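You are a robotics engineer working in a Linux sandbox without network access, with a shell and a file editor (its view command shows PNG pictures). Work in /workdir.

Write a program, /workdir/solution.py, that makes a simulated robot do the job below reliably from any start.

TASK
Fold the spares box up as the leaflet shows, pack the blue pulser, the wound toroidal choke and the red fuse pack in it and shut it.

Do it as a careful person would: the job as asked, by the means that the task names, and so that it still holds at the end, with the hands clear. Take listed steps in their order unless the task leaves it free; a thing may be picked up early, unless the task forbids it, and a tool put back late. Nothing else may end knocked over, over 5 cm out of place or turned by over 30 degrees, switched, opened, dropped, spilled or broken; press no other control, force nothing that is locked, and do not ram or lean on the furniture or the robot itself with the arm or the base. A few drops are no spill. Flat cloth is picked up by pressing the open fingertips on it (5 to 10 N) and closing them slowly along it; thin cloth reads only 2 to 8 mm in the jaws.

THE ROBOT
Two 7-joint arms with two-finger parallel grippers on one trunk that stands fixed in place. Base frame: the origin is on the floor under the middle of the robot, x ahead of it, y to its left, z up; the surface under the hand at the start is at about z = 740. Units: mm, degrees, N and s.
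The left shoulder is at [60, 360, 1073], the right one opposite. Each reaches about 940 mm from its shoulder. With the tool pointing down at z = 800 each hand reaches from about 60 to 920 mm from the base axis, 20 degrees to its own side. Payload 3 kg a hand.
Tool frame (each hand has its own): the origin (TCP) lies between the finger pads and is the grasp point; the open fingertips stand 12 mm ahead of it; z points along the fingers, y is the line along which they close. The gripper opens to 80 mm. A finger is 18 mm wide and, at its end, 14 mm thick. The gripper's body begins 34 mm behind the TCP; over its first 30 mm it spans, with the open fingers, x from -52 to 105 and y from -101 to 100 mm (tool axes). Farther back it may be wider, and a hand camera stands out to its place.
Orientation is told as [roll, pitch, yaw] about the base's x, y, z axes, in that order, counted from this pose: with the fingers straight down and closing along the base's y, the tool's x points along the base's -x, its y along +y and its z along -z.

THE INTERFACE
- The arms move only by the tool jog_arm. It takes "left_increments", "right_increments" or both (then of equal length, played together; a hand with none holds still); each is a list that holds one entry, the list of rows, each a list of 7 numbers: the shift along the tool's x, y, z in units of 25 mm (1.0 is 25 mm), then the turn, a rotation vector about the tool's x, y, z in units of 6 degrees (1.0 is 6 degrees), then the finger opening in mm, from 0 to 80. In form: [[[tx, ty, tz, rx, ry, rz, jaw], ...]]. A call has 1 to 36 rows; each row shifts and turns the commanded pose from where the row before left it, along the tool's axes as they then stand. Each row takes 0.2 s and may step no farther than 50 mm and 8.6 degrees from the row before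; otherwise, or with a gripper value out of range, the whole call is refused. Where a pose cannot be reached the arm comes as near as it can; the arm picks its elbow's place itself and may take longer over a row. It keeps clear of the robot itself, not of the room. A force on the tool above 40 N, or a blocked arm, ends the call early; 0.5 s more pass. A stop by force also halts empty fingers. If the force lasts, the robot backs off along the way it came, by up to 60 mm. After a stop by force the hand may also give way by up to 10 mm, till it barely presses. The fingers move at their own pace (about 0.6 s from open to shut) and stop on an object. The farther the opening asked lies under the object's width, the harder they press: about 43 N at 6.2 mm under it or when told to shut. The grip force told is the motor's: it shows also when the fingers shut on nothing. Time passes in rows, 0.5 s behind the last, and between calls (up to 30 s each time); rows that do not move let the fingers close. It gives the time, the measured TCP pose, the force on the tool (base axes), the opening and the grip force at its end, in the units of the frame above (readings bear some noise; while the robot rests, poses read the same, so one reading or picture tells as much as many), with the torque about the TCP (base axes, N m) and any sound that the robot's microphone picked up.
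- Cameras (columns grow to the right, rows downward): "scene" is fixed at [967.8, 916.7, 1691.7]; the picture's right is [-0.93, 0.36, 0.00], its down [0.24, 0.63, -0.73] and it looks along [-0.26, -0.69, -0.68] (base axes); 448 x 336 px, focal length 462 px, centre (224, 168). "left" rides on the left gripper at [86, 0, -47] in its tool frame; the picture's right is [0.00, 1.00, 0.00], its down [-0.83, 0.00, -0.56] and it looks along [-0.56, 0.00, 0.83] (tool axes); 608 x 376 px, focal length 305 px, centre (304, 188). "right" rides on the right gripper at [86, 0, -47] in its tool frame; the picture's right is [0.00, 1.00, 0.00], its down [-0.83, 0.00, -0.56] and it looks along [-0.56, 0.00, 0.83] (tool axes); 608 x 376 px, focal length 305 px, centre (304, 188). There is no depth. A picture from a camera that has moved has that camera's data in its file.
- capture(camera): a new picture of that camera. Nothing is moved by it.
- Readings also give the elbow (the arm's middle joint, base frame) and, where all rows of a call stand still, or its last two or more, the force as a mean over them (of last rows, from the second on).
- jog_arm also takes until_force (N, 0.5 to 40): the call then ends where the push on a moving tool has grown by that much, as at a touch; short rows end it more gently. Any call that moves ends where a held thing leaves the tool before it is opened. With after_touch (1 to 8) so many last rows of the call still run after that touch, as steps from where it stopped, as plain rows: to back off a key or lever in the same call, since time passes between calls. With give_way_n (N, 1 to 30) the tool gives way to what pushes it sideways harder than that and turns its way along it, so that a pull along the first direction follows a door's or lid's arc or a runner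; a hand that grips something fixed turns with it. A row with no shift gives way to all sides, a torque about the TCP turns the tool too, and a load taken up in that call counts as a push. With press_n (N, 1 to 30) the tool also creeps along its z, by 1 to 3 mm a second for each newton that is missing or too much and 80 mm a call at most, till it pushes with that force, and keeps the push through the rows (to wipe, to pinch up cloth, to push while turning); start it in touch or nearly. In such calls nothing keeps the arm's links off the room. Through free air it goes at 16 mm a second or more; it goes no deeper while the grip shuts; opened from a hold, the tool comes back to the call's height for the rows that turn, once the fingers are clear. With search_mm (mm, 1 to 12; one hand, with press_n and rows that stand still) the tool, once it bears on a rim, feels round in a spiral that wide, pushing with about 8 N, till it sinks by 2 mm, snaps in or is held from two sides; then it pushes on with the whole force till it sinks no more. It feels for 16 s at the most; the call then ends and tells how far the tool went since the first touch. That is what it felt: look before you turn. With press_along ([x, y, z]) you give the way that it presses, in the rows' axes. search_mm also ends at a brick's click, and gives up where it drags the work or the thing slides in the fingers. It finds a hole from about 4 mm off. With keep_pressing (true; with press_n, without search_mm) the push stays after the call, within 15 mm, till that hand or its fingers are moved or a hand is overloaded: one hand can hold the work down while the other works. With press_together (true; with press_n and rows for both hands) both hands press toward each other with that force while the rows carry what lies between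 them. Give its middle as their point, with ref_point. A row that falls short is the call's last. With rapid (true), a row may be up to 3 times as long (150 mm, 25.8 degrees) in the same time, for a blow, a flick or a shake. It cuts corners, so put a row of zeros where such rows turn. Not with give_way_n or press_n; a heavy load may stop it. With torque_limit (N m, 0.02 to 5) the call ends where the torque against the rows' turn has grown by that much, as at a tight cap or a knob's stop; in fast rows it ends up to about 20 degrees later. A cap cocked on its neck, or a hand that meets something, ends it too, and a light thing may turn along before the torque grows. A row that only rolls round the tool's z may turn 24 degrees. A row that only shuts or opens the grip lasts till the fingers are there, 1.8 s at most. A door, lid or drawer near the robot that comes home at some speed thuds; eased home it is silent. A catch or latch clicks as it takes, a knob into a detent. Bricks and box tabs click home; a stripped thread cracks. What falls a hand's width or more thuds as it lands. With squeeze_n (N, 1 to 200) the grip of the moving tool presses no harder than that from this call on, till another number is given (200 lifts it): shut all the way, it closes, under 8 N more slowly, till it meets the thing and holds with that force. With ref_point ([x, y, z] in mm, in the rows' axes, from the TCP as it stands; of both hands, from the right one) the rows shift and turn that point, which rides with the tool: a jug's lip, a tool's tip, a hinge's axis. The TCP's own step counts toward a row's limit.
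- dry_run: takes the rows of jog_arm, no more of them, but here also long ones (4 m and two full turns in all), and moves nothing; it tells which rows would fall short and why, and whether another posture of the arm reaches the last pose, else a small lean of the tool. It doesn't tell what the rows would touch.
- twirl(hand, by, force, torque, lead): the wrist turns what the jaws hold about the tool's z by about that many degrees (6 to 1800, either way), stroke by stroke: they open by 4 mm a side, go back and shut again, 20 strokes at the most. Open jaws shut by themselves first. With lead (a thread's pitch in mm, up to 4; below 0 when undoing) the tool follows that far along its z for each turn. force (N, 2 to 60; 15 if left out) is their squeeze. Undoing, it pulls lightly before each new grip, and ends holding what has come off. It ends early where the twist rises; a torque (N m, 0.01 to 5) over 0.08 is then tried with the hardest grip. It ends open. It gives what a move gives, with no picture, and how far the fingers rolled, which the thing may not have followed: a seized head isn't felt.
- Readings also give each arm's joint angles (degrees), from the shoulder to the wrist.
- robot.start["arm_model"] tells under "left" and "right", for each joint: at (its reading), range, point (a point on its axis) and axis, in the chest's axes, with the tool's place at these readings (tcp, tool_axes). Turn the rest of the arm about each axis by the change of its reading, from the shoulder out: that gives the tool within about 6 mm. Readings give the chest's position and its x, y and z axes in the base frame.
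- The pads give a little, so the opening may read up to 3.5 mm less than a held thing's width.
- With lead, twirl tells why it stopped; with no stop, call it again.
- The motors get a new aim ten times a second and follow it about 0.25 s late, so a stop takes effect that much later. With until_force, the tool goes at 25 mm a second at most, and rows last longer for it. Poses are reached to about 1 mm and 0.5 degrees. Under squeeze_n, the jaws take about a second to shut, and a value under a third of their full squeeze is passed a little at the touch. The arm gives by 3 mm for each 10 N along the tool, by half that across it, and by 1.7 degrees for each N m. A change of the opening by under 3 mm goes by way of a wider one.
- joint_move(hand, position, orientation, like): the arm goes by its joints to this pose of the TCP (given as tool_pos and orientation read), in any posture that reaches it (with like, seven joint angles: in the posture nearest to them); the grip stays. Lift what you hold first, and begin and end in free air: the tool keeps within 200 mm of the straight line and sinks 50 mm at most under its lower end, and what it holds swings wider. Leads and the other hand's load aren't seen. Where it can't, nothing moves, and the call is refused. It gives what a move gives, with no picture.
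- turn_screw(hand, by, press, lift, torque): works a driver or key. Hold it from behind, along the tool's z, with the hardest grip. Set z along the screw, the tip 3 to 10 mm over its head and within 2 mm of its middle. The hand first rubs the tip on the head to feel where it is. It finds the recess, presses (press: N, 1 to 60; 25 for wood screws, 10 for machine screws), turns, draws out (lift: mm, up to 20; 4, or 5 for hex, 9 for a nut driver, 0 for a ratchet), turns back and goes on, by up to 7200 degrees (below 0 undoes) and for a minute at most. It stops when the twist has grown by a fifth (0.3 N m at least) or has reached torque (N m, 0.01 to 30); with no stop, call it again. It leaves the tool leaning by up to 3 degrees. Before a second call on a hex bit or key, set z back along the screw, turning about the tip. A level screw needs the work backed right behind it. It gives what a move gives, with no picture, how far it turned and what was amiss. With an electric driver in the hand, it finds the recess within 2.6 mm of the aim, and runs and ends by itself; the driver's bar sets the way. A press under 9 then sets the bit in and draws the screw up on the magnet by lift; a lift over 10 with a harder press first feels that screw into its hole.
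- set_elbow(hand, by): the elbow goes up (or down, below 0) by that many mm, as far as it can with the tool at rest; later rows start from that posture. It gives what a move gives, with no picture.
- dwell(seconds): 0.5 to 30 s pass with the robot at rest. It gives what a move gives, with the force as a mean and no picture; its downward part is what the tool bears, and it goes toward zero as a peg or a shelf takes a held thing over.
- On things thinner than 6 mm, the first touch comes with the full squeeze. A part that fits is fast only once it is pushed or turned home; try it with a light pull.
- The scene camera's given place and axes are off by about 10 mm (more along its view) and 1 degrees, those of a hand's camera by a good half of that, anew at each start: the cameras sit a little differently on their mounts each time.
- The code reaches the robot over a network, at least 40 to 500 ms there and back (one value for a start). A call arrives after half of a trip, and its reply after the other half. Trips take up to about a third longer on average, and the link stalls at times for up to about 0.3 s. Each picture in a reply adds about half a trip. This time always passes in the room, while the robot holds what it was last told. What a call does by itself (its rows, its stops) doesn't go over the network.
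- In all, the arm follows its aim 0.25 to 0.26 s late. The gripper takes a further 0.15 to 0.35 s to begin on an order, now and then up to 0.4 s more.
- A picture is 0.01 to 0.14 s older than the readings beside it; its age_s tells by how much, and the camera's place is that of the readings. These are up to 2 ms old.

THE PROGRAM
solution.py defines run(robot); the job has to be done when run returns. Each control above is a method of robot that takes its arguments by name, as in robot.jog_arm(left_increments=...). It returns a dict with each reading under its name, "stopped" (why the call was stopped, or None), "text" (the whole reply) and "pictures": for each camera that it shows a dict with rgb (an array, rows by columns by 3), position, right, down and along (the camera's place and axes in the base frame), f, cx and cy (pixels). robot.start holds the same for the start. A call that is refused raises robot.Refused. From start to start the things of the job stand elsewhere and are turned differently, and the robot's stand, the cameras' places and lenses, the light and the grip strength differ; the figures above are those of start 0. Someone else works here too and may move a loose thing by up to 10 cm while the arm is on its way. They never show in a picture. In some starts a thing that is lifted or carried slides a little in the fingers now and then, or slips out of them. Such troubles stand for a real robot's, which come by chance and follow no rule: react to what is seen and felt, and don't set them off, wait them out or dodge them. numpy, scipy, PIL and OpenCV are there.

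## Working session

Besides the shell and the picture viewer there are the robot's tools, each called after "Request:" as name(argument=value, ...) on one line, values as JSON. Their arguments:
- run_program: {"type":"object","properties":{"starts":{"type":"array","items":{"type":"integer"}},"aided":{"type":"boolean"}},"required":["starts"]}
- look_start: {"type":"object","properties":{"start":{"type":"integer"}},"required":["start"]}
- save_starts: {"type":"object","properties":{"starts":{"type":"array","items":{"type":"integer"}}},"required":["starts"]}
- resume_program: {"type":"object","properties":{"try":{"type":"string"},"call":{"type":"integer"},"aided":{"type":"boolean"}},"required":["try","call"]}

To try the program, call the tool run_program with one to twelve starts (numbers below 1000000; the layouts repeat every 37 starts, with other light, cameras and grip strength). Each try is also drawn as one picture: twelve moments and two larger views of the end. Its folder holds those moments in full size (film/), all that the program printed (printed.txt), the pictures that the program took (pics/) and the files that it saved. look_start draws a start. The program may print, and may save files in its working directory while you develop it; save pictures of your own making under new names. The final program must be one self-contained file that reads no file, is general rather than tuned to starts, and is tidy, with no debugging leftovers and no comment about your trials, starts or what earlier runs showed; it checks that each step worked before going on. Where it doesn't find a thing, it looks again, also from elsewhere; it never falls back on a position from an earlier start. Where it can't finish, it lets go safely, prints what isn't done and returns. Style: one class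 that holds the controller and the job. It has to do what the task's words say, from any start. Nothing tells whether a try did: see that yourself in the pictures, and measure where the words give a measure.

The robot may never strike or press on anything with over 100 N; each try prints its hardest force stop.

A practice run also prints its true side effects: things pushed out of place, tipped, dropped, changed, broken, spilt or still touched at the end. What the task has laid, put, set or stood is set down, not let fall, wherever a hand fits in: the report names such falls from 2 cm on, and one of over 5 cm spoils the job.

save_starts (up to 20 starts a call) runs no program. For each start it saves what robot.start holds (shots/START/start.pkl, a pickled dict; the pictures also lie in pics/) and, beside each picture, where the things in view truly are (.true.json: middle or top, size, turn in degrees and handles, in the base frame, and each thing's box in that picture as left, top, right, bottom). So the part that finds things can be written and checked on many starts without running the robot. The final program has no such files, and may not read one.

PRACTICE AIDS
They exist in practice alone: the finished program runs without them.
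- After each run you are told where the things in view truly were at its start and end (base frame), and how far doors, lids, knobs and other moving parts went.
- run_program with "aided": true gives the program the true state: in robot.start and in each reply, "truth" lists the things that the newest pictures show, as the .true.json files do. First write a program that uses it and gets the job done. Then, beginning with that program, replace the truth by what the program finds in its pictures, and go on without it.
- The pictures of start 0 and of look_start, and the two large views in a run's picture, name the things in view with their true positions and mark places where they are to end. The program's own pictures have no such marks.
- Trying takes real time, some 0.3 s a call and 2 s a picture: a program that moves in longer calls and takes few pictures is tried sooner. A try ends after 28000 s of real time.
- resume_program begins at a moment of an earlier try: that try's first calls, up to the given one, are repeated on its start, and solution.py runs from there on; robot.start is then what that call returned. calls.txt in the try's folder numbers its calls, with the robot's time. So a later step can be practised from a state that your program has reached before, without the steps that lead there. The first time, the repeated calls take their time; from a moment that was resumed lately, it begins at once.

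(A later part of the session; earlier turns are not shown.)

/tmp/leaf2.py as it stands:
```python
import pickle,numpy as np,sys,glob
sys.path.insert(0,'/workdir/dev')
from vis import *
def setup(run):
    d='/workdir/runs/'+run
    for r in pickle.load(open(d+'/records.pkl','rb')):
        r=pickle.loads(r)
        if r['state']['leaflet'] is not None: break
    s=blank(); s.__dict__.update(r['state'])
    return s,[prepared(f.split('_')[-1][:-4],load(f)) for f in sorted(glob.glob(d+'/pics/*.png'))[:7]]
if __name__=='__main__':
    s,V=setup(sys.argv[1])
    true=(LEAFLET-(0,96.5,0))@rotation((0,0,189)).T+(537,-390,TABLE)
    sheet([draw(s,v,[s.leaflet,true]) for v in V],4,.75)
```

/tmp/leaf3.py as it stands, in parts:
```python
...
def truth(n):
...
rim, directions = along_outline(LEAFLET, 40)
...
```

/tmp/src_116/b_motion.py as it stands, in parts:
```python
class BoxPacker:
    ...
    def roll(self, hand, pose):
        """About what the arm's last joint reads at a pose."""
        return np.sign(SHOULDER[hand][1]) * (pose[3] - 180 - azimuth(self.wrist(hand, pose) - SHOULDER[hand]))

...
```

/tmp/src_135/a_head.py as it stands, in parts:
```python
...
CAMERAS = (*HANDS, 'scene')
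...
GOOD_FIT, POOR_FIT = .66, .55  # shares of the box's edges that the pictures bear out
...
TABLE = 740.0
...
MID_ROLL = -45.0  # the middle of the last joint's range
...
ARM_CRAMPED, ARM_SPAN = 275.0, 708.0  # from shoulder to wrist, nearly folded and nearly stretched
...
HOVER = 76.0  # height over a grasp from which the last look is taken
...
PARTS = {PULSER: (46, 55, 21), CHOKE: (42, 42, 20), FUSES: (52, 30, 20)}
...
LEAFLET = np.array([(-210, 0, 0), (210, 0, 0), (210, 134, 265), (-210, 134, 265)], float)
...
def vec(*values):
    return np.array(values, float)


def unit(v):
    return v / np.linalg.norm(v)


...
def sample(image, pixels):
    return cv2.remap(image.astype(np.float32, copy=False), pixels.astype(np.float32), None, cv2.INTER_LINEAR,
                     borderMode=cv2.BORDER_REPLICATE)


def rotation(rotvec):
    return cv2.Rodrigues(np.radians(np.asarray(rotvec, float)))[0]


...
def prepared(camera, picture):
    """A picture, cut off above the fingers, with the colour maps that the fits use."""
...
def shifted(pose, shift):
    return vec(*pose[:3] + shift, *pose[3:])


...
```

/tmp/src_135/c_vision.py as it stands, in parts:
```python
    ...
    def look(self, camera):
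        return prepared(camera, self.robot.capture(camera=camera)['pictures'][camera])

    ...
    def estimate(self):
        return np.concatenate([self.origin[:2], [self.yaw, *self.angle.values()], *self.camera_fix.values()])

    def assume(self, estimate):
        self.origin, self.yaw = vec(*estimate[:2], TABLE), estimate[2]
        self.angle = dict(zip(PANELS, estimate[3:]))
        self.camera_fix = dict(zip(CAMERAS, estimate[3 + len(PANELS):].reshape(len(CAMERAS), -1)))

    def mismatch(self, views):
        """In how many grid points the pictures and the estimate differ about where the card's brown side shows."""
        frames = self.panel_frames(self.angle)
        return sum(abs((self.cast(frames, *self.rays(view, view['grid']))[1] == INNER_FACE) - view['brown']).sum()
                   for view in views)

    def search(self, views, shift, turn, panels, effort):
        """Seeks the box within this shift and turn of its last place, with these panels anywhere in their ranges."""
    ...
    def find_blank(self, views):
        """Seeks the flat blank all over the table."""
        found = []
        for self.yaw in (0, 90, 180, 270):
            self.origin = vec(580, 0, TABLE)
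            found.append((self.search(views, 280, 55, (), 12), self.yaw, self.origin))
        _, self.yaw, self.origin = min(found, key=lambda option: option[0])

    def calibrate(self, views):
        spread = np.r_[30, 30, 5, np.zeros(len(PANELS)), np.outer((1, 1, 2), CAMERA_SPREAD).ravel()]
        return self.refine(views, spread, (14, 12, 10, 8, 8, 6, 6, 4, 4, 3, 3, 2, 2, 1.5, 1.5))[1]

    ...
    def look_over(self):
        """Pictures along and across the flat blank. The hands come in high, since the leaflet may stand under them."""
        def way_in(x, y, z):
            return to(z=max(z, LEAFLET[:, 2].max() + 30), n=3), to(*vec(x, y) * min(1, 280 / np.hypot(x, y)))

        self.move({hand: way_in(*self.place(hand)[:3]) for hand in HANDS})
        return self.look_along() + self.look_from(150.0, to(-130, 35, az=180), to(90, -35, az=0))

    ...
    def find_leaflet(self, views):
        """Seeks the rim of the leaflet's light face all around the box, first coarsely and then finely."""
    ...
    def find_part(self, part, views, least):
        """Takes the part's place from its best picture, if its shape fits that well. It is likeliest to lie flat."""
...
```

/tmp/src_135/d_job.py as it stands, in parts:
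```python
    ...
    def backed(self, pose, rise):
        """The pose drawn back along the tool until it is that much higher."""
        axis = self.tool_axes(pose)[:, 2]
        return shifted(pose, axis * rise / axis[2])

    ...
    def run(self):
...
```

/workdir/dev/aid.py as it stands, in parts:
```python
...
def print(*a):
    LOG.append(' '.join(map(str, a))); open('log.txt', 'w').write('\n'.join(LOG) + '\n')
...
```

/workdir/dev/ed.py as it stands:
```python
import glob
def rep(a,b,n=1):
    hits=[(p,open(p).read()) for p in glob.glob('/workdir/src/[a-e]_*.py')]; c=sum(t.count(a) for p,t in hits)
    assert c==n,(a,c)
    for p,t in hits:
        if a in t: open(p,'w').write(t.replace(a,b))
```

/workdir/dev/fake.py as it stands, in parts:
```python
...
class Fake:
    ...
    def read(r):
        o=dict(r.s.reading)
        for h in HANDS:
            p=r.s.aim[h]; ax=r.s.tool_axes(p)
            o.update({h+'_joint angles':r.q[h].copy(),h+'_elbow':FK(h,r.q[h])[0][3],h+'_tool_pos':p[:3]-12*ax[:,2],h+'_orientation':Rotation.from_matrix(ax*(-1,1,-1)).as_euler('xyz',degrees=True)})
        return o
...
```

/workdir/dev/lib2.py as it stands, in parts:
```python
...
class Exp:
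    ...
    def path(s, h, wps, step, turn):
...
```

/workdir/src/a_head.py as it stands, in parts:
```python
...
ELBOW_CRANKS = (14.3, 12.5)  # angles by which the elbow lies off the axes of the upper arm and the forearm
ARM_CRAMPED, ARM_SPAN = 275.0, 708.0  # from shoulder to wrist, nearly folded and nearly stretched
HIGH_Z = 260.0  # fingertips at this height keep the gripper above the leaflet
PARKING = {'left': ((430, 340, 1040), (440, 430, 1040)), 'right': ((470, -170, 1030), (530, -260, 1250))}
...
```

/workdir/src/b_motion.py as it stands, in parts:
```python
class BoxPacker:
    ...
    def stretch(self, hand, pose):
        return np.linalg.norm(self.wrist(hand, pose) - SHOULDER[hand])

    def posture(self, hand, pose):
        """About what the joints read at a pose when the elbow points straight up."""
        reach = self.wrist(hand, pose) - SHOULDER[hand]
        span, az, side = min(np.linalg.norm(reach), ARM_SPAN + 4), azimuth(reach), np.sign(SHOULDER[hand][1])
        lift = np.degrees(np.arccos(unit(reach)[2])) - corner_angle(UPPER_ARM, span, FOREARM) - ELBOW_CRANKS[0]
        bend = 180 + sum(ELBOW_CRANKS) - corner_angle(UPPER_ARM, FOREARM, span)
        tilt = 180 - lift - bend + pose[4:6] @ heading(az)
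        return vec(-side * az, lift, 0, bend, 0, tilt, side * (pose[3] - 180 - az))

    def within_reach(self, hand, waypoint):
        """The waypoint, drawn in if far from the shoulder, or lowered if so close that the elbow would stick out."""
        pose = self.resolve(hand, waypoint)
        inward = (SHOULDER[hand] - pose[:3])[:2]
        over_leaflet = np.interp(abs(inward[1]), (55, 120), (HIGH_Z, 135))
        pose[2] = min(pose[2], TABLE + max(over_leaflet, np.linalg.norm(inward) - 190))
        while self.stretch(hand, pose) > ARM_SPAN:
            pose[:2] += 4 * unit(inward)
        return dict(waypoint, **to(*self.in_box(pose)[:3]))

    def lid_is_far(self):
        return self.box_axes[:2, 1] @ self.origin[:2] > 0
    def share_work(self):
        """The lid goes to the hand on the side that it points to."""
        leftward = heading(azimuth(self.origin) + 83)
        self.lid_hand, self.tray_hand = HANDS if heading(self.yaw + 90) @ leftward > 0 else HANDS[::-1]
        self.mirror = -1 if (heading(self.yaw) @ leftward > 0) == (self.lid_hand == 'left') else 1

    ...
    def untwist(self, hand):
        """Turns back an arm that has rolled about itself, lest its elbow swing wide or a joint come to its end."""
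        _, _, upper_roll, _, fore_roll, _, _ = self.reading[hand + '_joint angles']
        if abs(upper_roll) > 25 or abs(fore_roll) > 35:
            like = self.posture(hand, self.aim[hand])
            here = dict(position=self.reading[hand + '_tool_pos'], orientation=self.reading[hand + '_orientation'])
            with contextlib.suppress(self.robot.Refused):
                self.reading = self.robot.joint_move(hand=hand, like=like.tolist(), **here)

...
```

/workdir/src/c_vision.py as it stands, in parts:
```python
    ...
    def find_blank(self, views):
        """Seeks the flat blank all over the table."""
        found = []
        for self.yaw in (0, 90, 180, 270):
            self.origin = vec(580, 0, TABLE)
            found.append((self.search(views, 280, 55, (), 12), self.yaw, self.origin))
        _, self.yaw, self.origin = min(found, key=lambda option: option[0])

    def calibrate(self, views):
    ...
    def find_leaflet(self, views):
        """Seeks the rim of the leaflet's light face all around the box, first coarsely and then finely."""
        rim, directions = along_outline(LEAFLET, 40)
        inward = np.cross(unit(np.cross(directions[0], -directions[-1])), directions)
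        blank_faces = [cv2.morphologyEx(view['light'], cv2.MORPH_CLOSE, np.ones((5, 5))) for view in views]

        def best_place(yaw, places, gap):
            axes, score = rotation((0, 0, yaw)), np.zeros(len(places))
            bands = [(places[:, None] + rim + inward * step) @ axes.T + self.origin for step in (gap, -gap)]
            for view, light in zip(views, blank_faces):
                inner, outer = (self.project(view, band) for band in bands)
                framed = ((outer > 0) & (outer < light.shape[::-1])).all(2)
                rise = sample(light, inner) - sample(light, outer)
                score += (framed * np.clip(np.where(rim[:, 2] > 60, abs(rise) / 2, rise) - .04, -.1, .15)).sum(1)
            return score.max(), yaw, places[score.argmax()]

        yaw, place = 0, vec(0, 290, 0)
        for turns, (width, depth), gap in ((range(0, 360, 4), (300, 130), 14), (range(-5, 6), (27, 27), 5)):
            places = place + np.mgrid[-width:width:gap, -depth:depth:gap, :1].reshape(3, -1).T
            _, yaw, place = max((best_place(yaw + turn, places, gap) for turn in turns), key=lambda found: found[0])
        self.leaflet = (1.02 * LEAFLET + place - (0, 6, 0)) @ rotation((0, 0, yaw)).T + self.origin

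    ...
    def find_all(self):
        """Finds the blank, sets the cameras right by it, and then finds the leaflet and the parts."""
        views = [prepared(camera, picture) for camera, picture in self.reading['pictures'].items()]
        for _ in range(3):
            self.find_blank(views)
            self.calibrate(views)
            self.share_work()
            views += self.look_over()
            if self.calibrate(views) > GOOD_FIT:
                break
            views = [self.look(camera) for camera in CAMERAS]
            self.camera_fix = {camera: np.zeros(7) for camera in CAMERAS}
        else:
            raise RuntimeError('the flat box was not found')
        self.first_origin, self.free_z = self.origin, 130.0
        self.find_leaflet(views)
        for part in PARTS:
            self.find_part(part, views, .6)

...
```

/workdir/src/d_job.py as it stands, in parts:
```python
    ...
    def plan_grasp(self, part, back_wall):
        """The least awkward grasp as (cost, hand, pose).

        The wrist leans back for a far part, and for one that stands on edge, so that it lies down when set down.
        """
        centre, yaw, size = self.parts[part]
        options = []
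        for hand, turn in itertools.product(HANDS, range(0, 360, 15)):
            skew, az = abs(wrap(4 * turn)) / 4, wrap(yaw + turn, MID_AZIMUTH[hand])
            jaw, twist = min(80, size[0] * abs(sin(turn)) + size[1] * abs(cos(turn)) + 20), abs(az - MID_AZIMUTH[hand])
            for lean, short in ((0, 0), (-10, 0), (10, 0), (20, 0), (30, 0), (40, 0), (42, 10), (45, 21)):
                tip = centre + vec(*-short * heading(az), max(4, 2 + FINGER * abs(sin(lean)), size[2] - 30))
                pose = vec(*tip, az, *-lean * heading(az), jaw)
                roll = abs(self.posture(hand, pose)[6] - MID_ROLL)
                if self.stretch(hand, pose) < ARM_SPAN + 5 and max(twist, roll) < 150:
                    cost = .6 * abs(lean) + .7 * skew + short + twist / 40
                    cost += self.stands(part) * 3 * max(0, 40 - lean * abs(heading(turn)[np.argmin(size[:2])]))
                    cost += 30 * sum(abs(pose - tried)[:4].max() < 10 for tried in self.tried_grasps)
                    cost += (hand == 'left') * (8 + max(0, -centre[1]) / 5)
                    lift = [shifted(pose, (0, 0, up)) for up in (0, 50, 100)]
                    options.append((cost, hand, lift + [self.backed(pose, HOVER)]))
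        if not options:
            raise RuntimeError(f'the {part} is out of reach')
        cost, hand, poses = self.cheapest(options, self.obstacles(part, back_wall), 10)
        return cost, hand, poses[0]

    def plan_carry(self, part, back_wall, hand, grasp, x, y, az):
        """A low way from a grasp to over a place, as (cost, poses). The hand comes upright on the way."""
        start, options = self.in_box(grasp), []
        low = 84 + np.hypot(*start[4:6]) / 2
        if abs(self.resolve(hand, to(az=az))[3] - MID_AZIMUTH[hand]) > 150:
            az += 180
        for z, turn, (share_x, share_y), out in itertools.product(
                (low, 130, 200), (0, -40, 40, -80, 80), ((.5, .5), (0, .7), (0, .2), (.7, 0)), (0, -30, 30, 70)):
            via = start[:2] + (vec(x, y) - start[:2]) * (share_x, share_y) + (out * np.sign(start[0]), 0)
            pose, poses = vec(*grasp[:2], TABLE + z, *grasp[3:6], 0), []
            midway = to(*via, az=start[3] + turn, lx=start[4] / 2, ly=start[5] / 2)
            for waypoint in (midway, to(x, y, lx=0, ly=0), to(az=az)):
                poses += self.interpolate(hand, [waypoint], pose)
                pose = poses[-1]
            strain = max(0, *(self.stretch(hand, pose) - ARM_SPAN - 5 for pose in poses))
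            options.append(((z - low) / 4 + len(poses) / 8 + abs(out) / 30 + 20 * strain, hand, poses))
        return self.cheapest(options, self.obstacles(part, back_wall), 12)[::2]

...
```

```bash
cd /workdir && cat > /tmp/e.py <<'E'
exec(open('/workdir/dev/ed.py').read())
rep('''        """Seeks the flat blank all over the table."""
        found = []
        for self.yaw in (0, 90, 180, 270):
            self.origin = vec(580, 0, TABLE)
            found.append((self.search(views, 280, 55, (), 12), self.yaw, self.origin))
        _, self.yaw, self.origin = min(found, key=lambda option: option[0])
''','''        """Seeks the flat blank all over the table. Its two ends can be told apart once the cameras are set right."""
        found = []
        for self.yaw in (0, 90, 180, 270):
            self.origin, self.camera_fix = vec(580, 0, TABLE), {camera: np.zeros(7) for camera in CAMERAS}
            self.search(views, 280, 55, (), 12)
            self.calibrate(views)
            found.append((self.mismatch(views), self.estimate()))
        self.assume(min(found, key=lambda option: option[0])[1])
''')
rep('''        views = [prepared(camera, picture) for camera, picture in self.reading['pictures'].items()]
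        for _ in range(3):
            self.find_blank(views)
            self.calibrate(views)
            self.share_work()
            views += self.look_over()
            if self.calibrate(views) > GOOD_FIT:
                break
            views = [self.look(camera) for camera in CAMERAS]
            self.camera_fix = {camera: np.zeros(7) for camera in CAMERAS}
''','''        views = first_views = [prepared(camera, picture) for camera, picture in self.reading['pictures'].items()]
        for _ in range(3):
            self.find_blank(views)
            self.share_work()
            close_views = self.look_over()
            if self.calibrate(views + close_views) > GOOD_FIT:
                break
            views = [self.look(camera) for camera in CAMERAS]
''')
rep('''        self.find_leaflet(views)
        for part in PARTS:
            self.find_part(part, views, .6)''','''        self.find_leaflet(first_views + close_views)
        for part in PARTS:
            self.find_part(part, views + close_views, .6)''')
rep('''                rise = sample(light, inner) - sample(light, outer)
                score += (framed * np.clip(np.where(rim[:, 2] > 60, abs(rise) / 2, rise) - .04, -.1, .15)).sum(1)
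''','''                face = sample(light, inner)
                rise, uneven = face - sample(light, outer), np.minimum(abs(face - np.roll(face, 1, 1)), .3)
                edge = np.clip(np.where(rim[:, 2] > 60, abs(rise) / 2, rise) - .04, -.1, .15)
                score += (framed * (edge - .3 * uneven)).sum(1)
''')
rep("leaflet's light face all around","leaflet's evenly light face all around")
rep('''ARM_CRAMPED, ARM_SPAN = 275.0, 708.0  # from shoulder to wrist, nearly folded and nearly stretched
''','''ARM_FOLDED, ARM_CRAMPED, ARM_SPAN = 235.0, 275.0, 708.0  # from shoulder to wrist: least, least with ease and most
LEAST_ELBOW_Y = -400.0  # the wall may be close behind the right shoulder
''')
rep('''"""The waypoint, drawn in if far from the shoulder, or lowered if so close that the elbow would stick out."""''',
'''"""The waypoint, drawn in if far from the shoulder; lowered and put off if the elbow would stick out."""''')
rep('''            pose[:2] += 4 * unit(inward)
''','''            pose[:2] += 4 * unit(inward)
        while self.stretch(hand, pose) < ARM_FOLDED:
            pose[:2] -= 4 * unit(inward)
''')
rep("if abs(upper_roll) > 25 or abs(fore_roll) > 35:","if abs(upper_roll) > 25 or abs(fore_roll) > 35 or self.reading[hand + '_elbow'][1] < LEAST_ELBOW_Y:")
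rep('''                roll = abs(self.posture(hand, pose)[6] - MID_ROLL)
                if self.stretch(hand, pose) < ARM_SPAN + 5 and max(twist, roll) < 150:
''','''                above, roll = self.backed(pose, HOVER), abs(self.posture(hand, pose)[6] - MID_ROLL)
                if not self.strain(hand, [pose, above]) and max(twist, roll) < 150:
''')
rep('''                    lift = [shifted(pose, (0, 0, up)) for up in (0, 50, 100)]
                    options.append((cost, hand, lift + [self.backed(pose, HOVER)]))
''','''                    options.append((cost, hand, [shifted(pose, (0, 0, up)) for up in (0, 50, 100)] + [above]))
''')
rep('''            strain = max(0, *(self.stretch(hand, pose) - ARM_SPAN - 5 for pose in poses))
            options.append(((z - low) / 4 + len(poses) / 8 + abs(out) / 30 + 20 * strain, hand, poses))
''','''            cost = (z - low) / 4 + len(poses) / 8 + abs(out) / 30 + 20 * self.strain(hand, poses)
            options.append((cost, hand, poses))
''')
rep('''    def posture(self, hand, pose):''','''    def strain(self, hand, poses):
        """By how much these poses lie too near the shoulder or too far from it."""
        stretches = [self.stretch(hand, pose) for pose in poses]
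        return max(0, ARM_FOLDED - min(stretches), max(stretches) - ARM_SPAN - 5)

    def posture(self, hand, pose):''')
E
python3 /tmp/e.py && awk 'length>120' src/*; cat > /tmp/leaf5.py <<'E'
import sys; sys.path.insert(0,'/tmp')
from leaf3 import *
def job2(run):
    try: s,V=setup(run)
    except Exception as e: return
    t=truth(int(run.split('start')[1]))
    if t is None or len(V)<7: return
    true=(LEAFLET-(0,96.5,0))@rotation((0,0,t['yaw'])).T+(*t['centre'][:2],TABLE)
    old=np.linalg.norm(true-s.leaflet,axis=1).max(); s.find_leaflet(V)
    return round(np.linalg.norm(true-s.leaflet,axis=1).max()),round(old),run[:3]+run[9:]
runs=[d.split('/')[-1] for p in ('103','109','115','118','126','135') for d in sorted(glob.glob(f'/workdir/runs/{p}*'))]
R=sorted(r for r in Pool(2).map(job2,runs) if r); print(R[-12:],np.median([r[:2] for r in R],0),len(R))
E
python3 /tmp/leaf5.py; dev/F
```

```text
[(10, 10, '135267'), (10, 11, '109204'), (10, 11, '118278'), (10, 13, '115279'), (10, 13, '118279'), (11, 9, '109202'), (11, 11, '103136'), (11, 12, '118303'), (12, 10, '126285'), (12, 11, '126281'), (12, 15, '109194'), (13, 11, '135281')] [8. 9.] 68
1 -91 [448  33] 10 0 RSfo:G9 LFE:G5 FWra:G12 FWlo:G15 slidb:G24 F:G21 LW:G57 RW:G16 BWfo:G10,Lin178 shut:G20
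4 -90 [434 -14] 16 0 slidb:G23 LSra:G23 RSfo:G37 LSfo:G27 FWlo:G8 F:G18 LW:G60 RW:G15 BWfo:Lin169 shut:Rjump59,Rin141,Rend7,Rjm30,G16
5 -66 [495  -3] 4 0 LW:G28 RW:G43
10 -86 [394  21] 15 0 slidb:G19 LSra:G19 RSfo:G41 LSfo:G21 FWlo:G1 F:G19 LW:G57 RW:G12 shut:Rjump51,Rend7,Rjm30,G13
13 -77 [453  13] 11 0 slidb:G10 LSra:G10 RSfo:G13 FWlo:G2 F:G13 LW:G70 RW:G47 BWfo:Lin177 shut:G7
14 -71 [500 -12] 10 0 FWlo:G1 F:G2 LW:G62 RW:G73 slidb:G7 BWfo:Lin153 shut:G4
15 -110 [496   0] 2 0 FWlo:G1 F:G6 LW:G55 RW:G42 BWfo:Rin152 shut:G2
16 -69 [488 -64] 8 0 FWlo:Rjm26 F:G3 LW:G30 RW:G50
19 -102 [366 -47] 18 0 LSra:G45 RSfo:G21 LSfo:G22 LFE:G13 FWra:G6 FWlo:G15 slidb:G19 F:G18 LW:G86 RW:G19 BWfo:Lin192 shut:Ry418,Rjump96,Rend7,G17
20 -112 [469 -22] 5 0 slidb:G8 LSra:G8 RSfo:G16 LSfo:G11 LW:G38 RW:G50 shut:G1
21 -72 [482   2] 4 0 slidb:G11 LSra:G11 RSfo:G20 LSfo:G15 FWlo:G0 LW:G53 RW:G56
22 -65 [432  12] 17 0 LBE:Rjm39,Rjump43 RBE:Rjm39,Rjump43 FWli:Rjm35 FWlo:Rjm42,G1 F:G4 LW:G47 RW:G88 slidb:G7 packb:Ry397 packr:Ry406
23 -70 [499 -10] 5 0 FWlo:G2 F:G3 LW:G64 RW:G70 slidb:G9 BWfo:Lin152 shut:G3
25 -80 [444 -54] 13 0 RSfo:G21 LSfo:G13 FWlo:G2 F:G1 LW:G54 RW:G51
26 -80 [426  16] 14 0 LSra:G8 RSfo:G37 LSfo:G29 FWlo:G0 F:G2 LW:G42 RW:G25 shut:Rjump45,G4
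27 84 [568  51] 22 0 LSra:G46 RSfo:G77 LSfo:G28 LFE:Ljm27 RFE:Ljm37 LBE:Ljm37 FWli:Ljm45 FWra:Ljm46 FWlo:Ljm48,G36 slidb:Ljm38,G4 F:G17 LW:G81 RW:G58 BWfo:G11 shut:G5
28 -75 [486  -7] 6 0 slidb:G7 LSra:G7 FWlo:G4 F:G8 LW:G70 RW:G61 BWfo:Lin157 shut:G6
31 -66 [433 -13] 14 0 slidb:G2 LSra:G2 RSfo:G7 LBE:Rjm50,Rjump47 RBE:Rjm50,Rjump47 FWli:Rjm47 FWra:G6 FWlo:Rjm52,G0 F:G7 LW:G61 RW:G80
33 -67 [420   9] 17 0 slidb:G8 LSra:G8 RSfo:G23 LBE:Rjm44,Rjump39 RBE:Rjm48,Rjump39 FWli:Rjm48 FWra:G3 FWlo:Rjm47 F:G13 LW:G66 RW:G65
35 68 [ 629 -112] 8 0 FWlo:G28 F:G20 LW:G25 RW:G55 shut:Rjm26,G6
44 -102 [470  17] 9 0 slidb:G10 LSra:G10 RSfo:G18 LSfo:G13 LW:G41 RW:G37 shut:G4
```

```bash
cd /workdir && cp -r src /tmp/src_136 && dev/mk 's.run()' Logged
```

```text
(no output)
```

Request:
run_program(starts=[280,268,270,271,272,273,276,284,286,294,295,278], aided=true)

```text
start 280: the program ran to its end; ended at 688 s after 337 calls; force stops 0; side effects: none; picture: runs/136_start280/film.png
truly, at the start (base frame, mm): spares box middle [513.0, 12.0, 741.0], turned -72.0 degrees; blue pulser middle [695.0, -188.0, 750.0], turned -53.0 degrees; spares box inside top [515.0, 13.0, 743.0], turned -72.0 degrees; wound toroidal choke middle [572.0, -170.0, 750.0], turned -125.0 degrees; red fuse pack middle [488.0, -209.0, 750.0], turned 124.0 degrees; leaflet middle [537.0, -390.0, 873.0], turned -171.0 degrees; spares box left lid wing middle [678.0, 167.0, 741.0], turned to 0.0 degrees (shut 90.0, open 0.0); spares box left back ear middle [578.0, 144.0, 741.0], turned to 0.0 degrees (shut 90.0, open 0.0); spares box lid middle [704.0, 75.0, 741.0], turned to -0.0 degrees (shut 90.0, open 0.0); spares box back wall middle [611.0, 44.0, 741.0], turned to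 -0.0 degrees (shut 90.0, open 0.0); spares box lid flap middle [793.0, 104.0, 741.0], turned to 0.0 degrees (shut 90.0, open 0.0); spares box left side middle [480.0, 113.0, 741.0], turned to 0.0 degrees (shut 90.0, open 0.0); spares box right lid wing middle [737.0, -15.0, 741.0], turned to 0.0 degrees (shut 90.0, open 0.0); spares box right back ear middle [644.0, -56.0, 741.0], turned to 0.0 degrees (shut 90.0, open 0.0); spares box left front ear middle [381.0, 80.0, 741.0], turned to -0.0 degrees (shut 90.0, open 0.0); spares box right side middle [546.0, -88.0, 741.0], turned to -0.0 degrees (shut 90.0, open 0.0)
truly, at the end (base frame, mm): spares box wall top middle [409.0, -31.0, 790.0], turned to 80.5 degrees (shut 90.0, open 0.0); spares box lid middle [487.0, -1.0, 790.0], turned to 92.0 degrees (shut 90.0, open 0.0); spares box lid flap middle [417.0, -28.0, 772.0], turned to 87.5 degrees (shut 90.0, open 0.0); spares box inner wall middle [412.0, -29.0, 767.0], turned to 98.5 degrees (shut 90.0, open 0.0); spares box front wall middle [406.0, -32.0, 766.0], turned to 89.5 degrees (shut 90.0, open 0.0); spares box back wall middle [555.0, 24.0, 766.0], turned to 87.3 degrees (shut 90.0, open 0.0); spares box right lid wing middle [510.0, -72.0, 772.0], turned to 98.3 degrees (shut 90.0, open 0.0); spares box right side middle [509.0, -80.0, 766.0], turned to 90.1 degrees (shut 90.0, open 0.0); spares box left lid wing middle [458.0, 67.0, 772.0], turned to 98.4 degrees (shut 90.0, open 0.0); spares box left side middle [451.0, 73.0, 766.0], turned to 89.3 degrees (shut 90.0, open 0.0); leaflet middle [537.0, -390.0, 873.0], turned -171.0 degrees; small toroid middle [972.0, 45.0, 757.0], turned 180.0 degrees
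truly, parts that move: spares box left lid wing turns from 90 (shut) to 0 (open) degrees: 0 at the start, -0.1 to 172 on the way, 98.4 at the end; spares box left back ear turns from 90 (shut) to 0 (open) degrees: 0 at the start, -46.8 to 94.8 on the way, 89.4 at the end; spares box lid turns from 90 (shut) to 0 (open) degrees: -0 at the start, -0.4 to 92 on the way, 92 at the end; spares box back wall turns from 90 (shut) to 0 (open) degrees: -0 at the start, -1 to 90.5 on the way, 87.3 at the end; spares box lid flap turns from 90 (shut) to 0 (open) degrees: 0 at the start, 0 to 122.4 on the way, 87.5 at the end; spares box left side turns from 90 (shut) to 0 (open) degrees: 0 at the start, 0 to 151.6 on the way, 89.3 at the end; spares box right lid wing turns from 90 (shut) to 0 (open) degrees: 0 at the start, 0 to 172 on the way, 98.3 at the end; spares box right back ear turns from 90 (shut) to 0 (open) degrees: 0 at the start, -54.8 to 96.6 on the way, 89.4 at the end

start 268: the program ran to its end; ended at 669 s after 292 calls; force stops 2, the hardest at 40 N; side effects: none; picture: runs/136_start268/film.png
truly, at the start (base frame, mm): spares box middle [583.0, 85.0, 741.0], turned -36.0 degrees; blue pulser middle [919.0, 198.0, 750.0], turned -107.0 degrees; spares box inside top [584.0, 87.0, 743.0], turned -36.0 degrees; wound toroidal choke middle [712.0, -49.0, 750.0], turned -165.0 degrees; red fuse pack middle [579.0, -192.0, 750.0], turned 102.0 degrees; spares box left back ear middle [557.0, 230.0, 741.0], turned to 0.0 degrees (shut 90.0, open 0.0); spares box back wall middle [643.0, 169.0, 741.0], turned to -0.0 degrees (shut 90.0, open 0.0); spares box left lid wing middle [625.0, 307.0, 741.0], turned to 0.0 degrees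 (shut 90.0, open 0.0); spares box lid middle [700.0, 249.0, 741.0], turned to 0.0 degrees (shut 90.0, open 0.0); spares box left side middle [497.0, 147.0, 741.0], turned to 0.0 degrees (shut 90.0, open 0.0); spares box right back ear middle [729.0, 107.0, 741.0], turned to 0.0 degrees (shut 90.0, open 0.0); spares box right lid wing middle [780.0, 196.0, 741.0], turned to 0.0 degrees (shut 90.0, open 0.0); spares box lid flap middle [755.0, 325.0, 741.0], turned to 0.0 degrees (shut 90.0, open 0.0); spares box right side middle [669.0, 24.0, 741.0], turned to 0.0 degrees (shut 90.0, open 0.0); spares box left front ear middle [436.0, 61.0, 741.0], turned to -0.0 degrees (shut 90.0, open 0.0); spares box front wall middle [523.0, 1.0, 741.0], turned to -0.0 degrees (shut 90.0, open 0.0)
truly, at the end (base frame, mm): spares box wall top middle [464.0, -86.0, 790.0], turned to 82.6 degrees (shut 90.0, open 0.0); spares box lid middle [514.0, -22.0, 788.0], turned to 92.0 degrees (shut 90.0, open 0.0); spares box inner wall middle [466.0, -83.0, 767.0], turned to 96.4 degrees (shut 90.0, open 0.0); spares box lid flap middle [468.0, -80.0, 766.0], turned to 88.1 degrees (shut 90.0, open 0.0); spares box front wall middle [462.0, -89.0, 766.0], turned to 89.4 degrees (shut 90.0, open 0.0); spares box back wall middle [559.0, 37.0, 766.0], turned to 89.4 degrees (shut 90.0, open 0.0); spares box right lid wing middle [571.0, -69.0, 769.0], turned to 98.4 degrees (shut 90.0, open 0.0); spares box right side middle [575.0, -76.0, 766.0], turned to 90.0 degrees (shut 90.0, open 0.0); spares box left lid wing middle [453.0, 22.0, 769.0], turned to 98.4 degrees (shut 90.0, open 0.0); spares box left side middle [445.0, 24.0, 766.0], turned to 89.3 degrees (shut 90.0, open 0.0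); leaflet middle [838.0, -160.0, 873.0], turned -136.0 degrees; small toroid middle [832.0, 401.0, 757.0], turned -135.0 degrees
truly, parts that move: spares box left back ear turns from 90 (shut) to 0 (open) degrees: 0 at the start, -47.1 to 93 on the way, 89.5 at the end; spares box back wall turns from 90 (shut) to 0 (open) degrees: -0 at the start, -0.1 to 90.5 on the way, 89.4 at the end; spares box left lid wing turns from 90 (shut) to 0 (open) degrees: 0 at the start, 0 to 172 on the way, 98.4 at the end; spares box lid turns from 90 (shut) to 0 (open) degrees: 0 at the start, -1.2 to 92 on the way, 92 at the end; spares box left side turns from 90 (shut) to 0 (open) degrees: 0 at the start, 0 to 151.7 on the way, 89.3 at the end; spares box right back ear turns from 90 (shut) to 0 (open) degrees: 0 at the start, -42.2 to 97.9 on the way, 89.6 at the end; spares box right lid wing turns from 90 (shut) to 0 (open) degrees: 0 at the start, 0 to 171.2 on the way, 98.4 at the end; spares box lid flap turns from 90 (shut) to 0 (open) degrees: 0 at the start, 0 to 117.7 on the way, 88.1 at the end

start 270: the program ran to its end; ended at 697 s after 330 calls; force stops 3, the hardest at 40 N; side effects: none; picture: runs/136_start270/film.png
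truly, at the start (base frame, mm): spares box middle [593.0, 61.0, 741.0], turned -19.0 degrees; blue pulser middle [875.0, 196.0, 750.0], turned 27.0 degrees; spares box inside top [593.0, 63.0, 743.0], turned -19.0 degrees; wound toroidal choke middle [619.0, -190.0, 750.0], turned 50.0 degrees; red fuse pack middle [805.0, 23.0, 750.0], turned -92.0 degrees; spares box inner wall middle [542.0, -88.0, 741.0], turned to 0.0 degrees (shut 90.0, open 0.0); spares box wall top middle [551.0, -62.0, 741.0], turned to -0.0 degrees (shut 90.0, open 0.0); spares box front wall middle [559.0, -36.0, 741.0], turned to -0.0 degrees (shut 90.0, open 0.0); spares box right front ear middle [659.0, -72.0, 741.0], turned to -0.0 degrees (shut 90.0, open 0.0); spares box left front ear middle [459.0, -4.0, 741.0], turned to -0.0 degrees (shut 90.0, open 0.0); spares box left lid wing middle [569.0, 286.0, 741.0], turned to 0.0 degrees (shut 90.0, open 0.0); spares box lid middle [658.0, 252.0, 741.0], turned to -0.0 degrees (shut 90.0, open 0.0); spares box lid flap middle [688.0, 340.0, 741.0], turned to 0.0 degrees (shut 90.0, open 0.0); spares box left back ear middle [526.0, 193.0, 741.0], turned to 0.0 degrees (shut 90.0, open 0.0); spares box back wall middle [626.0, 159.0, 741.0], turned to -0.0 degrees (shut 90.0, open 0.0); spares box right lid wing middle [749.0, 224.0, 741.0], turned to 0.0 degrees (shut 90.0, open 0.0)
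truly, at the end (base frame, mm): spares box wall top middle [528.0, -152.0, 790.0], turned to 82.4 degrees (shut 90.0, open 0.0); spares box lid middle [559.0, -75.0, 788.0], turned to 93.3 degrees (shut 90.0, open 0.0); spares box lid flap middle [531.0, -145.0, 767.0], turned to 86.5 degrees (shut 90.0, open 0.0); spares box inner wall middle [529.0, -149.0, 767.0], turned to 96.7 degrees (shut 90.0, open 0.0); spares box front wall middle [527.0, -155.0, 766.0], turned to 89.4 degrees (shut 90.0, open 0.0); spares box back wall middle [586.0, -7.0, 766.0], turned to 87.8 degrees (shut 90.0, open 0.0); spares box right lid wing middle [627.0, -105.0, 770.0], turned to 98.2 degrees (shut 90.0, open 0.0); spares box right side middle [632.0, -112.0, 766.0], turned to 89.7 degrees (shut 90.0, open 0.0); spares box left lid wing middle [489.0, -50.0, 770.0], turned to 99.0 degrees (shut 90.0, open 0.0); spares box left side middle [480.0, -51.0, 766.0], turned to 89.4 degrees (shut 90.0, open 0.0); leaflet middle [923.0, -127.0, 873.0], turned -132.0 degrees
truly, parts that move: spares box inner wall turns from 90 (shut) to 0 (open) degrees: 0 at the start, 0 to 129.1 on the way, 96.7 at the end; spares box wall top turns from 90 (shut) to 0 (open) degrees: -0 at the start, -0 to 86.1 on the way, 82.4 at the end; spares box front wall turns from 90 (shut) to 0 (open) degrees: -0 at the start, -0.2 to 90.6 on the way, 89.4 at the end; spares box right front ear turns from 90 (shut) to 0 (open) degrees: -0 at the start, -38.3 to 91.1 on the way, 89.6 at the end; spares box left front ear turns from 90 (shut) to 0 (open) degrees: -0 at the start, -39.3 to 91.6 on the way, 89.6 at the end; spares box left lid wing turns from 90 (shut) to 0 (open) degrees: 0 at the start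, 0 to 172 on the way, 99 at the end; spares box lid turns from 90 (shut) to 0 (open) degrees: -0 at the start, -1.1 to 93.3 on the way, 93.3 at the end; spares box lid flap turns from 90 (shut) to 0 (open) degrees: 0 at the start, 0 to 120.1 on the way, 86.5 at the end

start 271: the program ran to its end; ended at 633 s after 294 calls; force stops 2, the hardest at 40 N; side effects: none; picture: runs/136_start271/film.png
truly, at the start (base frame, mm): spares box middle [555.0, 99.0, 741.0], turned -55.0 degrees; blue pulser middle [818.0, 70.0, 750.0], turned 123.0 degrees; spares box inside top [556.0, 100.0, 743.0], turned -55.0 degrees; wound toroidal choke middle [602.0, -198.0, 750.0], turned -139.0 degrees; red fuse pack middle [644.0, -85.0, 750.0], turned 158.0 degrees; spares box left back ear middle [579.0, 244.0, 741.0], turned to 0.0 degrees (shut 90.0, open 0.0); spares box left side middle [494.0, 185.0, 741.0], turned to -0.0 degrees (shut 90.0, open 0.0); spares box right front ear middle [529.0, -48.0, 741.0], turned to -0.0 degrees (shut 90.0, open 0.0); spares box left lid wing middle [668.0, 293.0, 741.0], turned to 0.0 degrees (shut 90.0, open 0.0); spares box back wall middle [640.0, 157.0, 741.0], turned to -0.0 degrees (shut 90.0, open 0.0); spares box left front ear middle [408.0, 125.0, 741.0], turned to -0.0 degrees (shut 90.0, open 0.0); spares box lid middle [720.0, 213.0, 741.0], turned to 0.0 degrees (shut 90.0, open 0.0); spares box right side middle [615.0, 12.0, 741.0], turned to 0.0 degrees (shut 90.0, open 0.0); spares box inner wall middle [425.0, 9.0, 741.0], turned to 0.0 degrees (shut 90.0, open 0.0); spares box wall top middle [447.0, 24.0, 741.0], turned to -0.0 degrees (shut 90.0, open 0.0); spares box front wall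 middle [470.0, 40.0, 741.0], turned to -0.0 degrees (shut 90.0, open 0.0)
truly, at the end (base frame, mm): spares box wall top middle [428.0, -2.0, 790.0], turned to 85.6 degrees (shut 90.0, open 0.0); spares box lid middle [494.0, 46.0, 788.0], turned to 92.3 degrees (shut 90.0, open 0.0); spares box lid flap middle [434.0, 2.0, 767.0], turned to 87.7 degrees (shut 90.0, open 0.0); spares box inner wall middle [431.0, 0.0, 766.0], turned to 93.5 degrees (shut 90.0, open 0.0); spares box front wall middle [425.0, -4.0, 766.0], turned to 89.4 degrees (shut 90.0, open 0.0); spares box back wall middle [553.0, 90.0, 766.0], turned to 88.8 degrees (shut 90.0, open 0.0); spares box right lid wing middle [535.0, -15.0, 770.0], turned to 98.9 degrees (shut 90.0, open 0.0); spares box right side middle [537.0, -23.0, 766.0], turned to 90.0 degrees (shut 90.0, open 0.0); spares box left lid wing middle [448.0, 105.0, 770.0], turned to 98.3 degrees (shut 90.0, open 0.0); spares box left side middle [441.0, 109.0, 766.0], turned to 89.3 degrees (shut 90.0, open 0.0); small toroid middle [832.0, 401.0, 757.0], turned -135.0 degrees; leaflet middle [851.0, -177.0, 873.0], turned -129.0 degrees
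truly, parts that move: spares box left back ear turns from 90 (shut) to 0 (open) degrees: 0 at the start, -39.4 to 95.2 on the way, 89.5 at the end; spares box left side turns from 90 (shut) to 0 (open) degrees: -0 at the start, -0 to 149.7 on the way, 89.3 at the end; spares box right front ear turns from 90 (shut) to 0 (open) degrees: -0 at the start, -52.3 to 91.5 on the way, 89.6 at the end; spares box left lid wing turns from 90 (shut) to 0 (open) degrees: 0 at the start, -0.1 to 172 on the way, 98.3 at the end; spares box back wall turns from 90 (shut) to 0 (open) degrees: -0 at the start, -0.6 to 90.5 on the way, 88.8 at the end; spares box left front ear turns from 90 (shut) to 0 (open) degrees: -0 at the start, -39.4 to 90.5 on the way, 89.6 at the end; spares box lid turns from 90 (shut) to 0 (open) degrees: 0 at the start, -0.3 to 92.3 on the way, 92.3 at the end; spares box right side turns from 90 (shut) to 0 (open) degrees: 0 at the start, 0 to 153.2 on the way, 90 at the end

start 272: the program ran to its end; ended at 614 s after 280 calls; force stops 0; side effects: none; picture: runs/136_start272/film.png
truly, at the start (base frame, mm): spares box middle [489.0, 21.0, 741.0], turned -77.0 degrees; blue pulser middle [872.0, -201.0, 750.0], turned -12.0 degrees; spares box inside top [491.0, 21.0, 743.0], turned -77.0 degrees; wound toroidal choke middle [572.0, -197.0, 750.0], turned -163.0 degrees; red fuse pack middle [324.0, -141.0, 750.0], turned 79.0 degrees; leaflet middle [586.0, -344.0, 873.0], turned -180.0 degrees; spares box left back ear middle [566.0, 146.0, 741.0], turned to 0.0 degrees (shut 90.0, open 0.0); spares box left side middle [466.0, 124.0, 741.0], turned to 0.0 degrees (shut 90.0, open 0.0); spares box right front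 ear middle [410.0, -105.0, 741.0], turned to -0.0 degrees (shut 90.0, open 0.0); spares box back wall middle [590.0, 44.0, 741.0], turned to -0.0 degrees (shut 90.0, open 0.0); spares box left lid wing middle [668.0, 159.0, 741.0], turned to 0.0 degrees (shut 90.0, open 0.0); spares box left front ear middle [364.0, 101.0, 741.0], turned to -0.0 degrees (shut 90.0, open 0.0); spares box right side middle [512.0, -82.0, 741.0], turned to 0.0 degrees (shut 90.0, open 0.0); spares box lid middle [685.0, 65.0, 741.0], turned to -0.0 degrees (shut 90.0, open 0.0); spares box front wall middle [388.0, -1.0, 741.0], turned to -0.0 degrees (shut 90.0, open 0.0); spares box inner wall middle [335.0, -13.0, 741.0], turned to 0.0 degrees (shut 90.0, open 0.0)
truly, at the end (base frame, mm): spares box wall top middle [388.0, -21.0, 790.0], turned to 82.4 degrees (shut 90.0, open 0.0); spares box lid middle [466.0, 4.0, 789.0], turned to 91.8 degrees (shut 90.0, open 0.0); spares box lid flap middle [396.0, -19.0, 769.0], turned to 88.1 degrees (shut 90.0, open 0.0); spares box inner wall middle [392.0, -20.0, 767.0], turned to 96.6 degrees (shut 90.0, open 0.0); spares box front wall middle [385.0, -22.0, 766.0], turned to 89.4 degrees (shut 90.0, open 0.0); spares box back wall middle [536.0, 27.0, 766.0], turned to 88.6 degrees (shut 90.0, open 0.0); spares box right lid wing middle [486.0, -67.0, 771.0], turned to 98.6 degrees (shut 90.0, open 0.0); spares box right side middle [486.0, -75.0, 766.0], turned to 90.2 degrees (shut 90.0, open 0.0); spares box left lid wing middle [441.0, 74.0, 771.0], turned to 98.6 degrees (shut 90.0, open 0.0); spares box left side middle [435.0, 80.0, 766.0], turned to 89.2 degrees (shut 90.0, open 0.0); leaflet middle [586.0, -344.0, 873.0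], turned -180.0 degrees; small toroid middle [972.0, 45.0, 757.0], turned 180.0 degrees
truly, parts that move: spares box left back ear turns from 90 (shut) to 0 (open) degrees: 0 at the start, -53.2 to 94.2 on the way, 89.5 at the end; spares box left side turns from 90 (shut) to 0 (open) degrees: 0 at the start, 0 to 153.3 on the way, 89.2 at the end; spares box right front ear turns from 90 (shut) to 0 (open) degrees: -0 at the start, -59.7 to 93.4 on the way, 89.6 at the end; spares box back wall turns from 90 (shut) to 0 (open) degrees: -0 at the start, -0.6 to 90.5 on the way, 88.6 at the end; spares box left lid wing turns from 90 (shut) to 0 (open) degrees: 0 at the start, 0 to 172 on the way, 98.6 at the end; spares box left front ear turns from 90 (shut) to 0 (open) degrees: -0 at the start, -53.2 to 90.1 on the way, 89.6 at the end; spares box right side turns from 90 (shut) to 0 (open) degrees: 0 at the start, 0 to 155.2 on the way, 90.2 at the end; spares box lid turns from 90 (shut) to 0 (open) degrees: -0 at the start, -0.3 to 91.8 on the way, 91.8 at the end

start 273: the program ran to its end; ended at 618 s after 285 calls; force stops 0; side effects: none; picture: runs/136_start273/film.png
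truly, at the start (base frame, mm): spares box middle [489.0, -16.0, 741.0], turned -71.0 degrees; blue pulser middle [856.0, -173.0, 750.0], turned 107.0 degrees; spares box inside top [491.0, -16.0, 743.0], turned -71.0 degrees; wound toroidal choke middle [654.0, -154.0, 750.0], turned -127.0 degrees; red fuse pack middle [476.0, -209.0, 750.0], turned 5.0 degrees; leaflet middle [644.0, -399.0, 873.0], turned 172.0 degrees; spares box left back ear middle [552.0, 117.0, 741.0], turned to 0.0 degrees (shut 90.0, open 0.0); spares box left side middle [455.0, 84.0, 741.0], turned to 0.0 degrees (shut 90.0, open 0.0); spares box left lid wing middle [652.0, 140.0, 741.0], turned to 0.0 degrees (shut 90.0, open 0.0); spares box back wall middle [587.0, 17.0, 741.0], turned to -0.0 degrees (shut 90.0, open 0.0); spares box lid middle [680.0, 49.0, 741.0], turned to 0.0 degrees (shut 90.0, open 0.0); spares box right front ear middle [424.0, -150.0, 741.0], turned to -0.0 degrees (shut 90.0, open 0.0); spares box left front ear middle [356.0, 49.0, 741.0], turned to -0.0 degrees (shut 90.0, open 0.0); spares box right side middle [524.0, -116.0, 741.0], turned to 0.0 degrees (shut 90.0, open 0.0); spares box right back ear middle [621.0, -83.0, 741.0], turned to 0.0 degrees (shut 90.0, open 0.0); spares box front wall middle [392.0, -50.0, 741.0], turned to -0.0 degrees (shut 90.0, open 0.0)
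truly, at the end (base frame, mm): spares box wall top middle [423.0, -61.0, 790.0], turned to 83.0 degrees (shut 90.0, open 0.0); spares box lid middle [499.0, -29.0, 789.0], turned to 91.6 degrees (shut 90.0, open 0.0); spares box lid flap middle [430.0, -58.0, 768.0], turned to 88.4 degrees (shut 90.0, open 0.0); spares box inner wall middle [427.0, -59.0, 767.0], turned to 96.1 degrees (shut 90.0, open 0.0); spares box front wall middle [420.0, -62.0, 766.0], turned to 89.4 degrees (shut 90.0, open 0.0); spares box right lid wing middle [525.0, -99.0, 770.0], turned to 98.5 degrees (shut 90.0, open 0.0); spares box back wall middle [567.0, -1.0, 766.0], turned to 89.1 degrees (shut 90.0, open 0.0); spares box right side middle [525.0, -106.0, 766.0], turned to 90.0 degrees (shut 90.0, open 0.0); spares box left lid wing middle [468.0, 38.0, 770.0], turned to 98.8 degrees (shut 90.0, open 0.0); spares box left side middle [462.0, 44.0, 766.0], turned to 89.2 degrees (shut 90.0, open 0.0); leaflet middle [644.0, -399.0, 873.0], turned 172.0 degrees
truly, parts that move: spares box left back ear turns from 90 (shut) to 0 (open) degrees: 0 at the start, -57.2 to 95.4 on the way, 89.5 at the end; spares box left side turns from 90 (shut) to 0 (open) degrees: 0 at the start, 0 to 154.5 on the way, 89.2 at the end; spares box left lid wing turns from 90 (shut) to 0 (open) degrees: 0 at the start, -0.1 to 172 on the way, 98.8 at the end; spares box back wall turns from 90 (shut) to 0 (open) degrees: -0 at the start, -0.5 to 90.5 on the way, 89.1 at the end; spares box lid turns from 90 (shut) to 0 (open) degrees: 0 at the start, -0.1 to 91.6 on the way, 91.6 at the end; spares box right front ear turns from 90 (shut) to 0 (open) degrees: -0 at the start, -62.2 to 90.2 on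 the way, 89.6 at the end; spares box left front ear turns from 90 (shut) to 0 (open) degrees: -0 at the start, -57.3 to 92.7 on the way, 89.6 at the end; spares box right side turns from 90 (shut) to 0 (open) degrees: 0 at the start, 0 to 156 on the way, 90 at the end

start 276: the program ran to its end; ended at 762 s after 304 calls; force stops 3, the hardest at 40 N; side effects: none; picture: runs/136_start276/film.png
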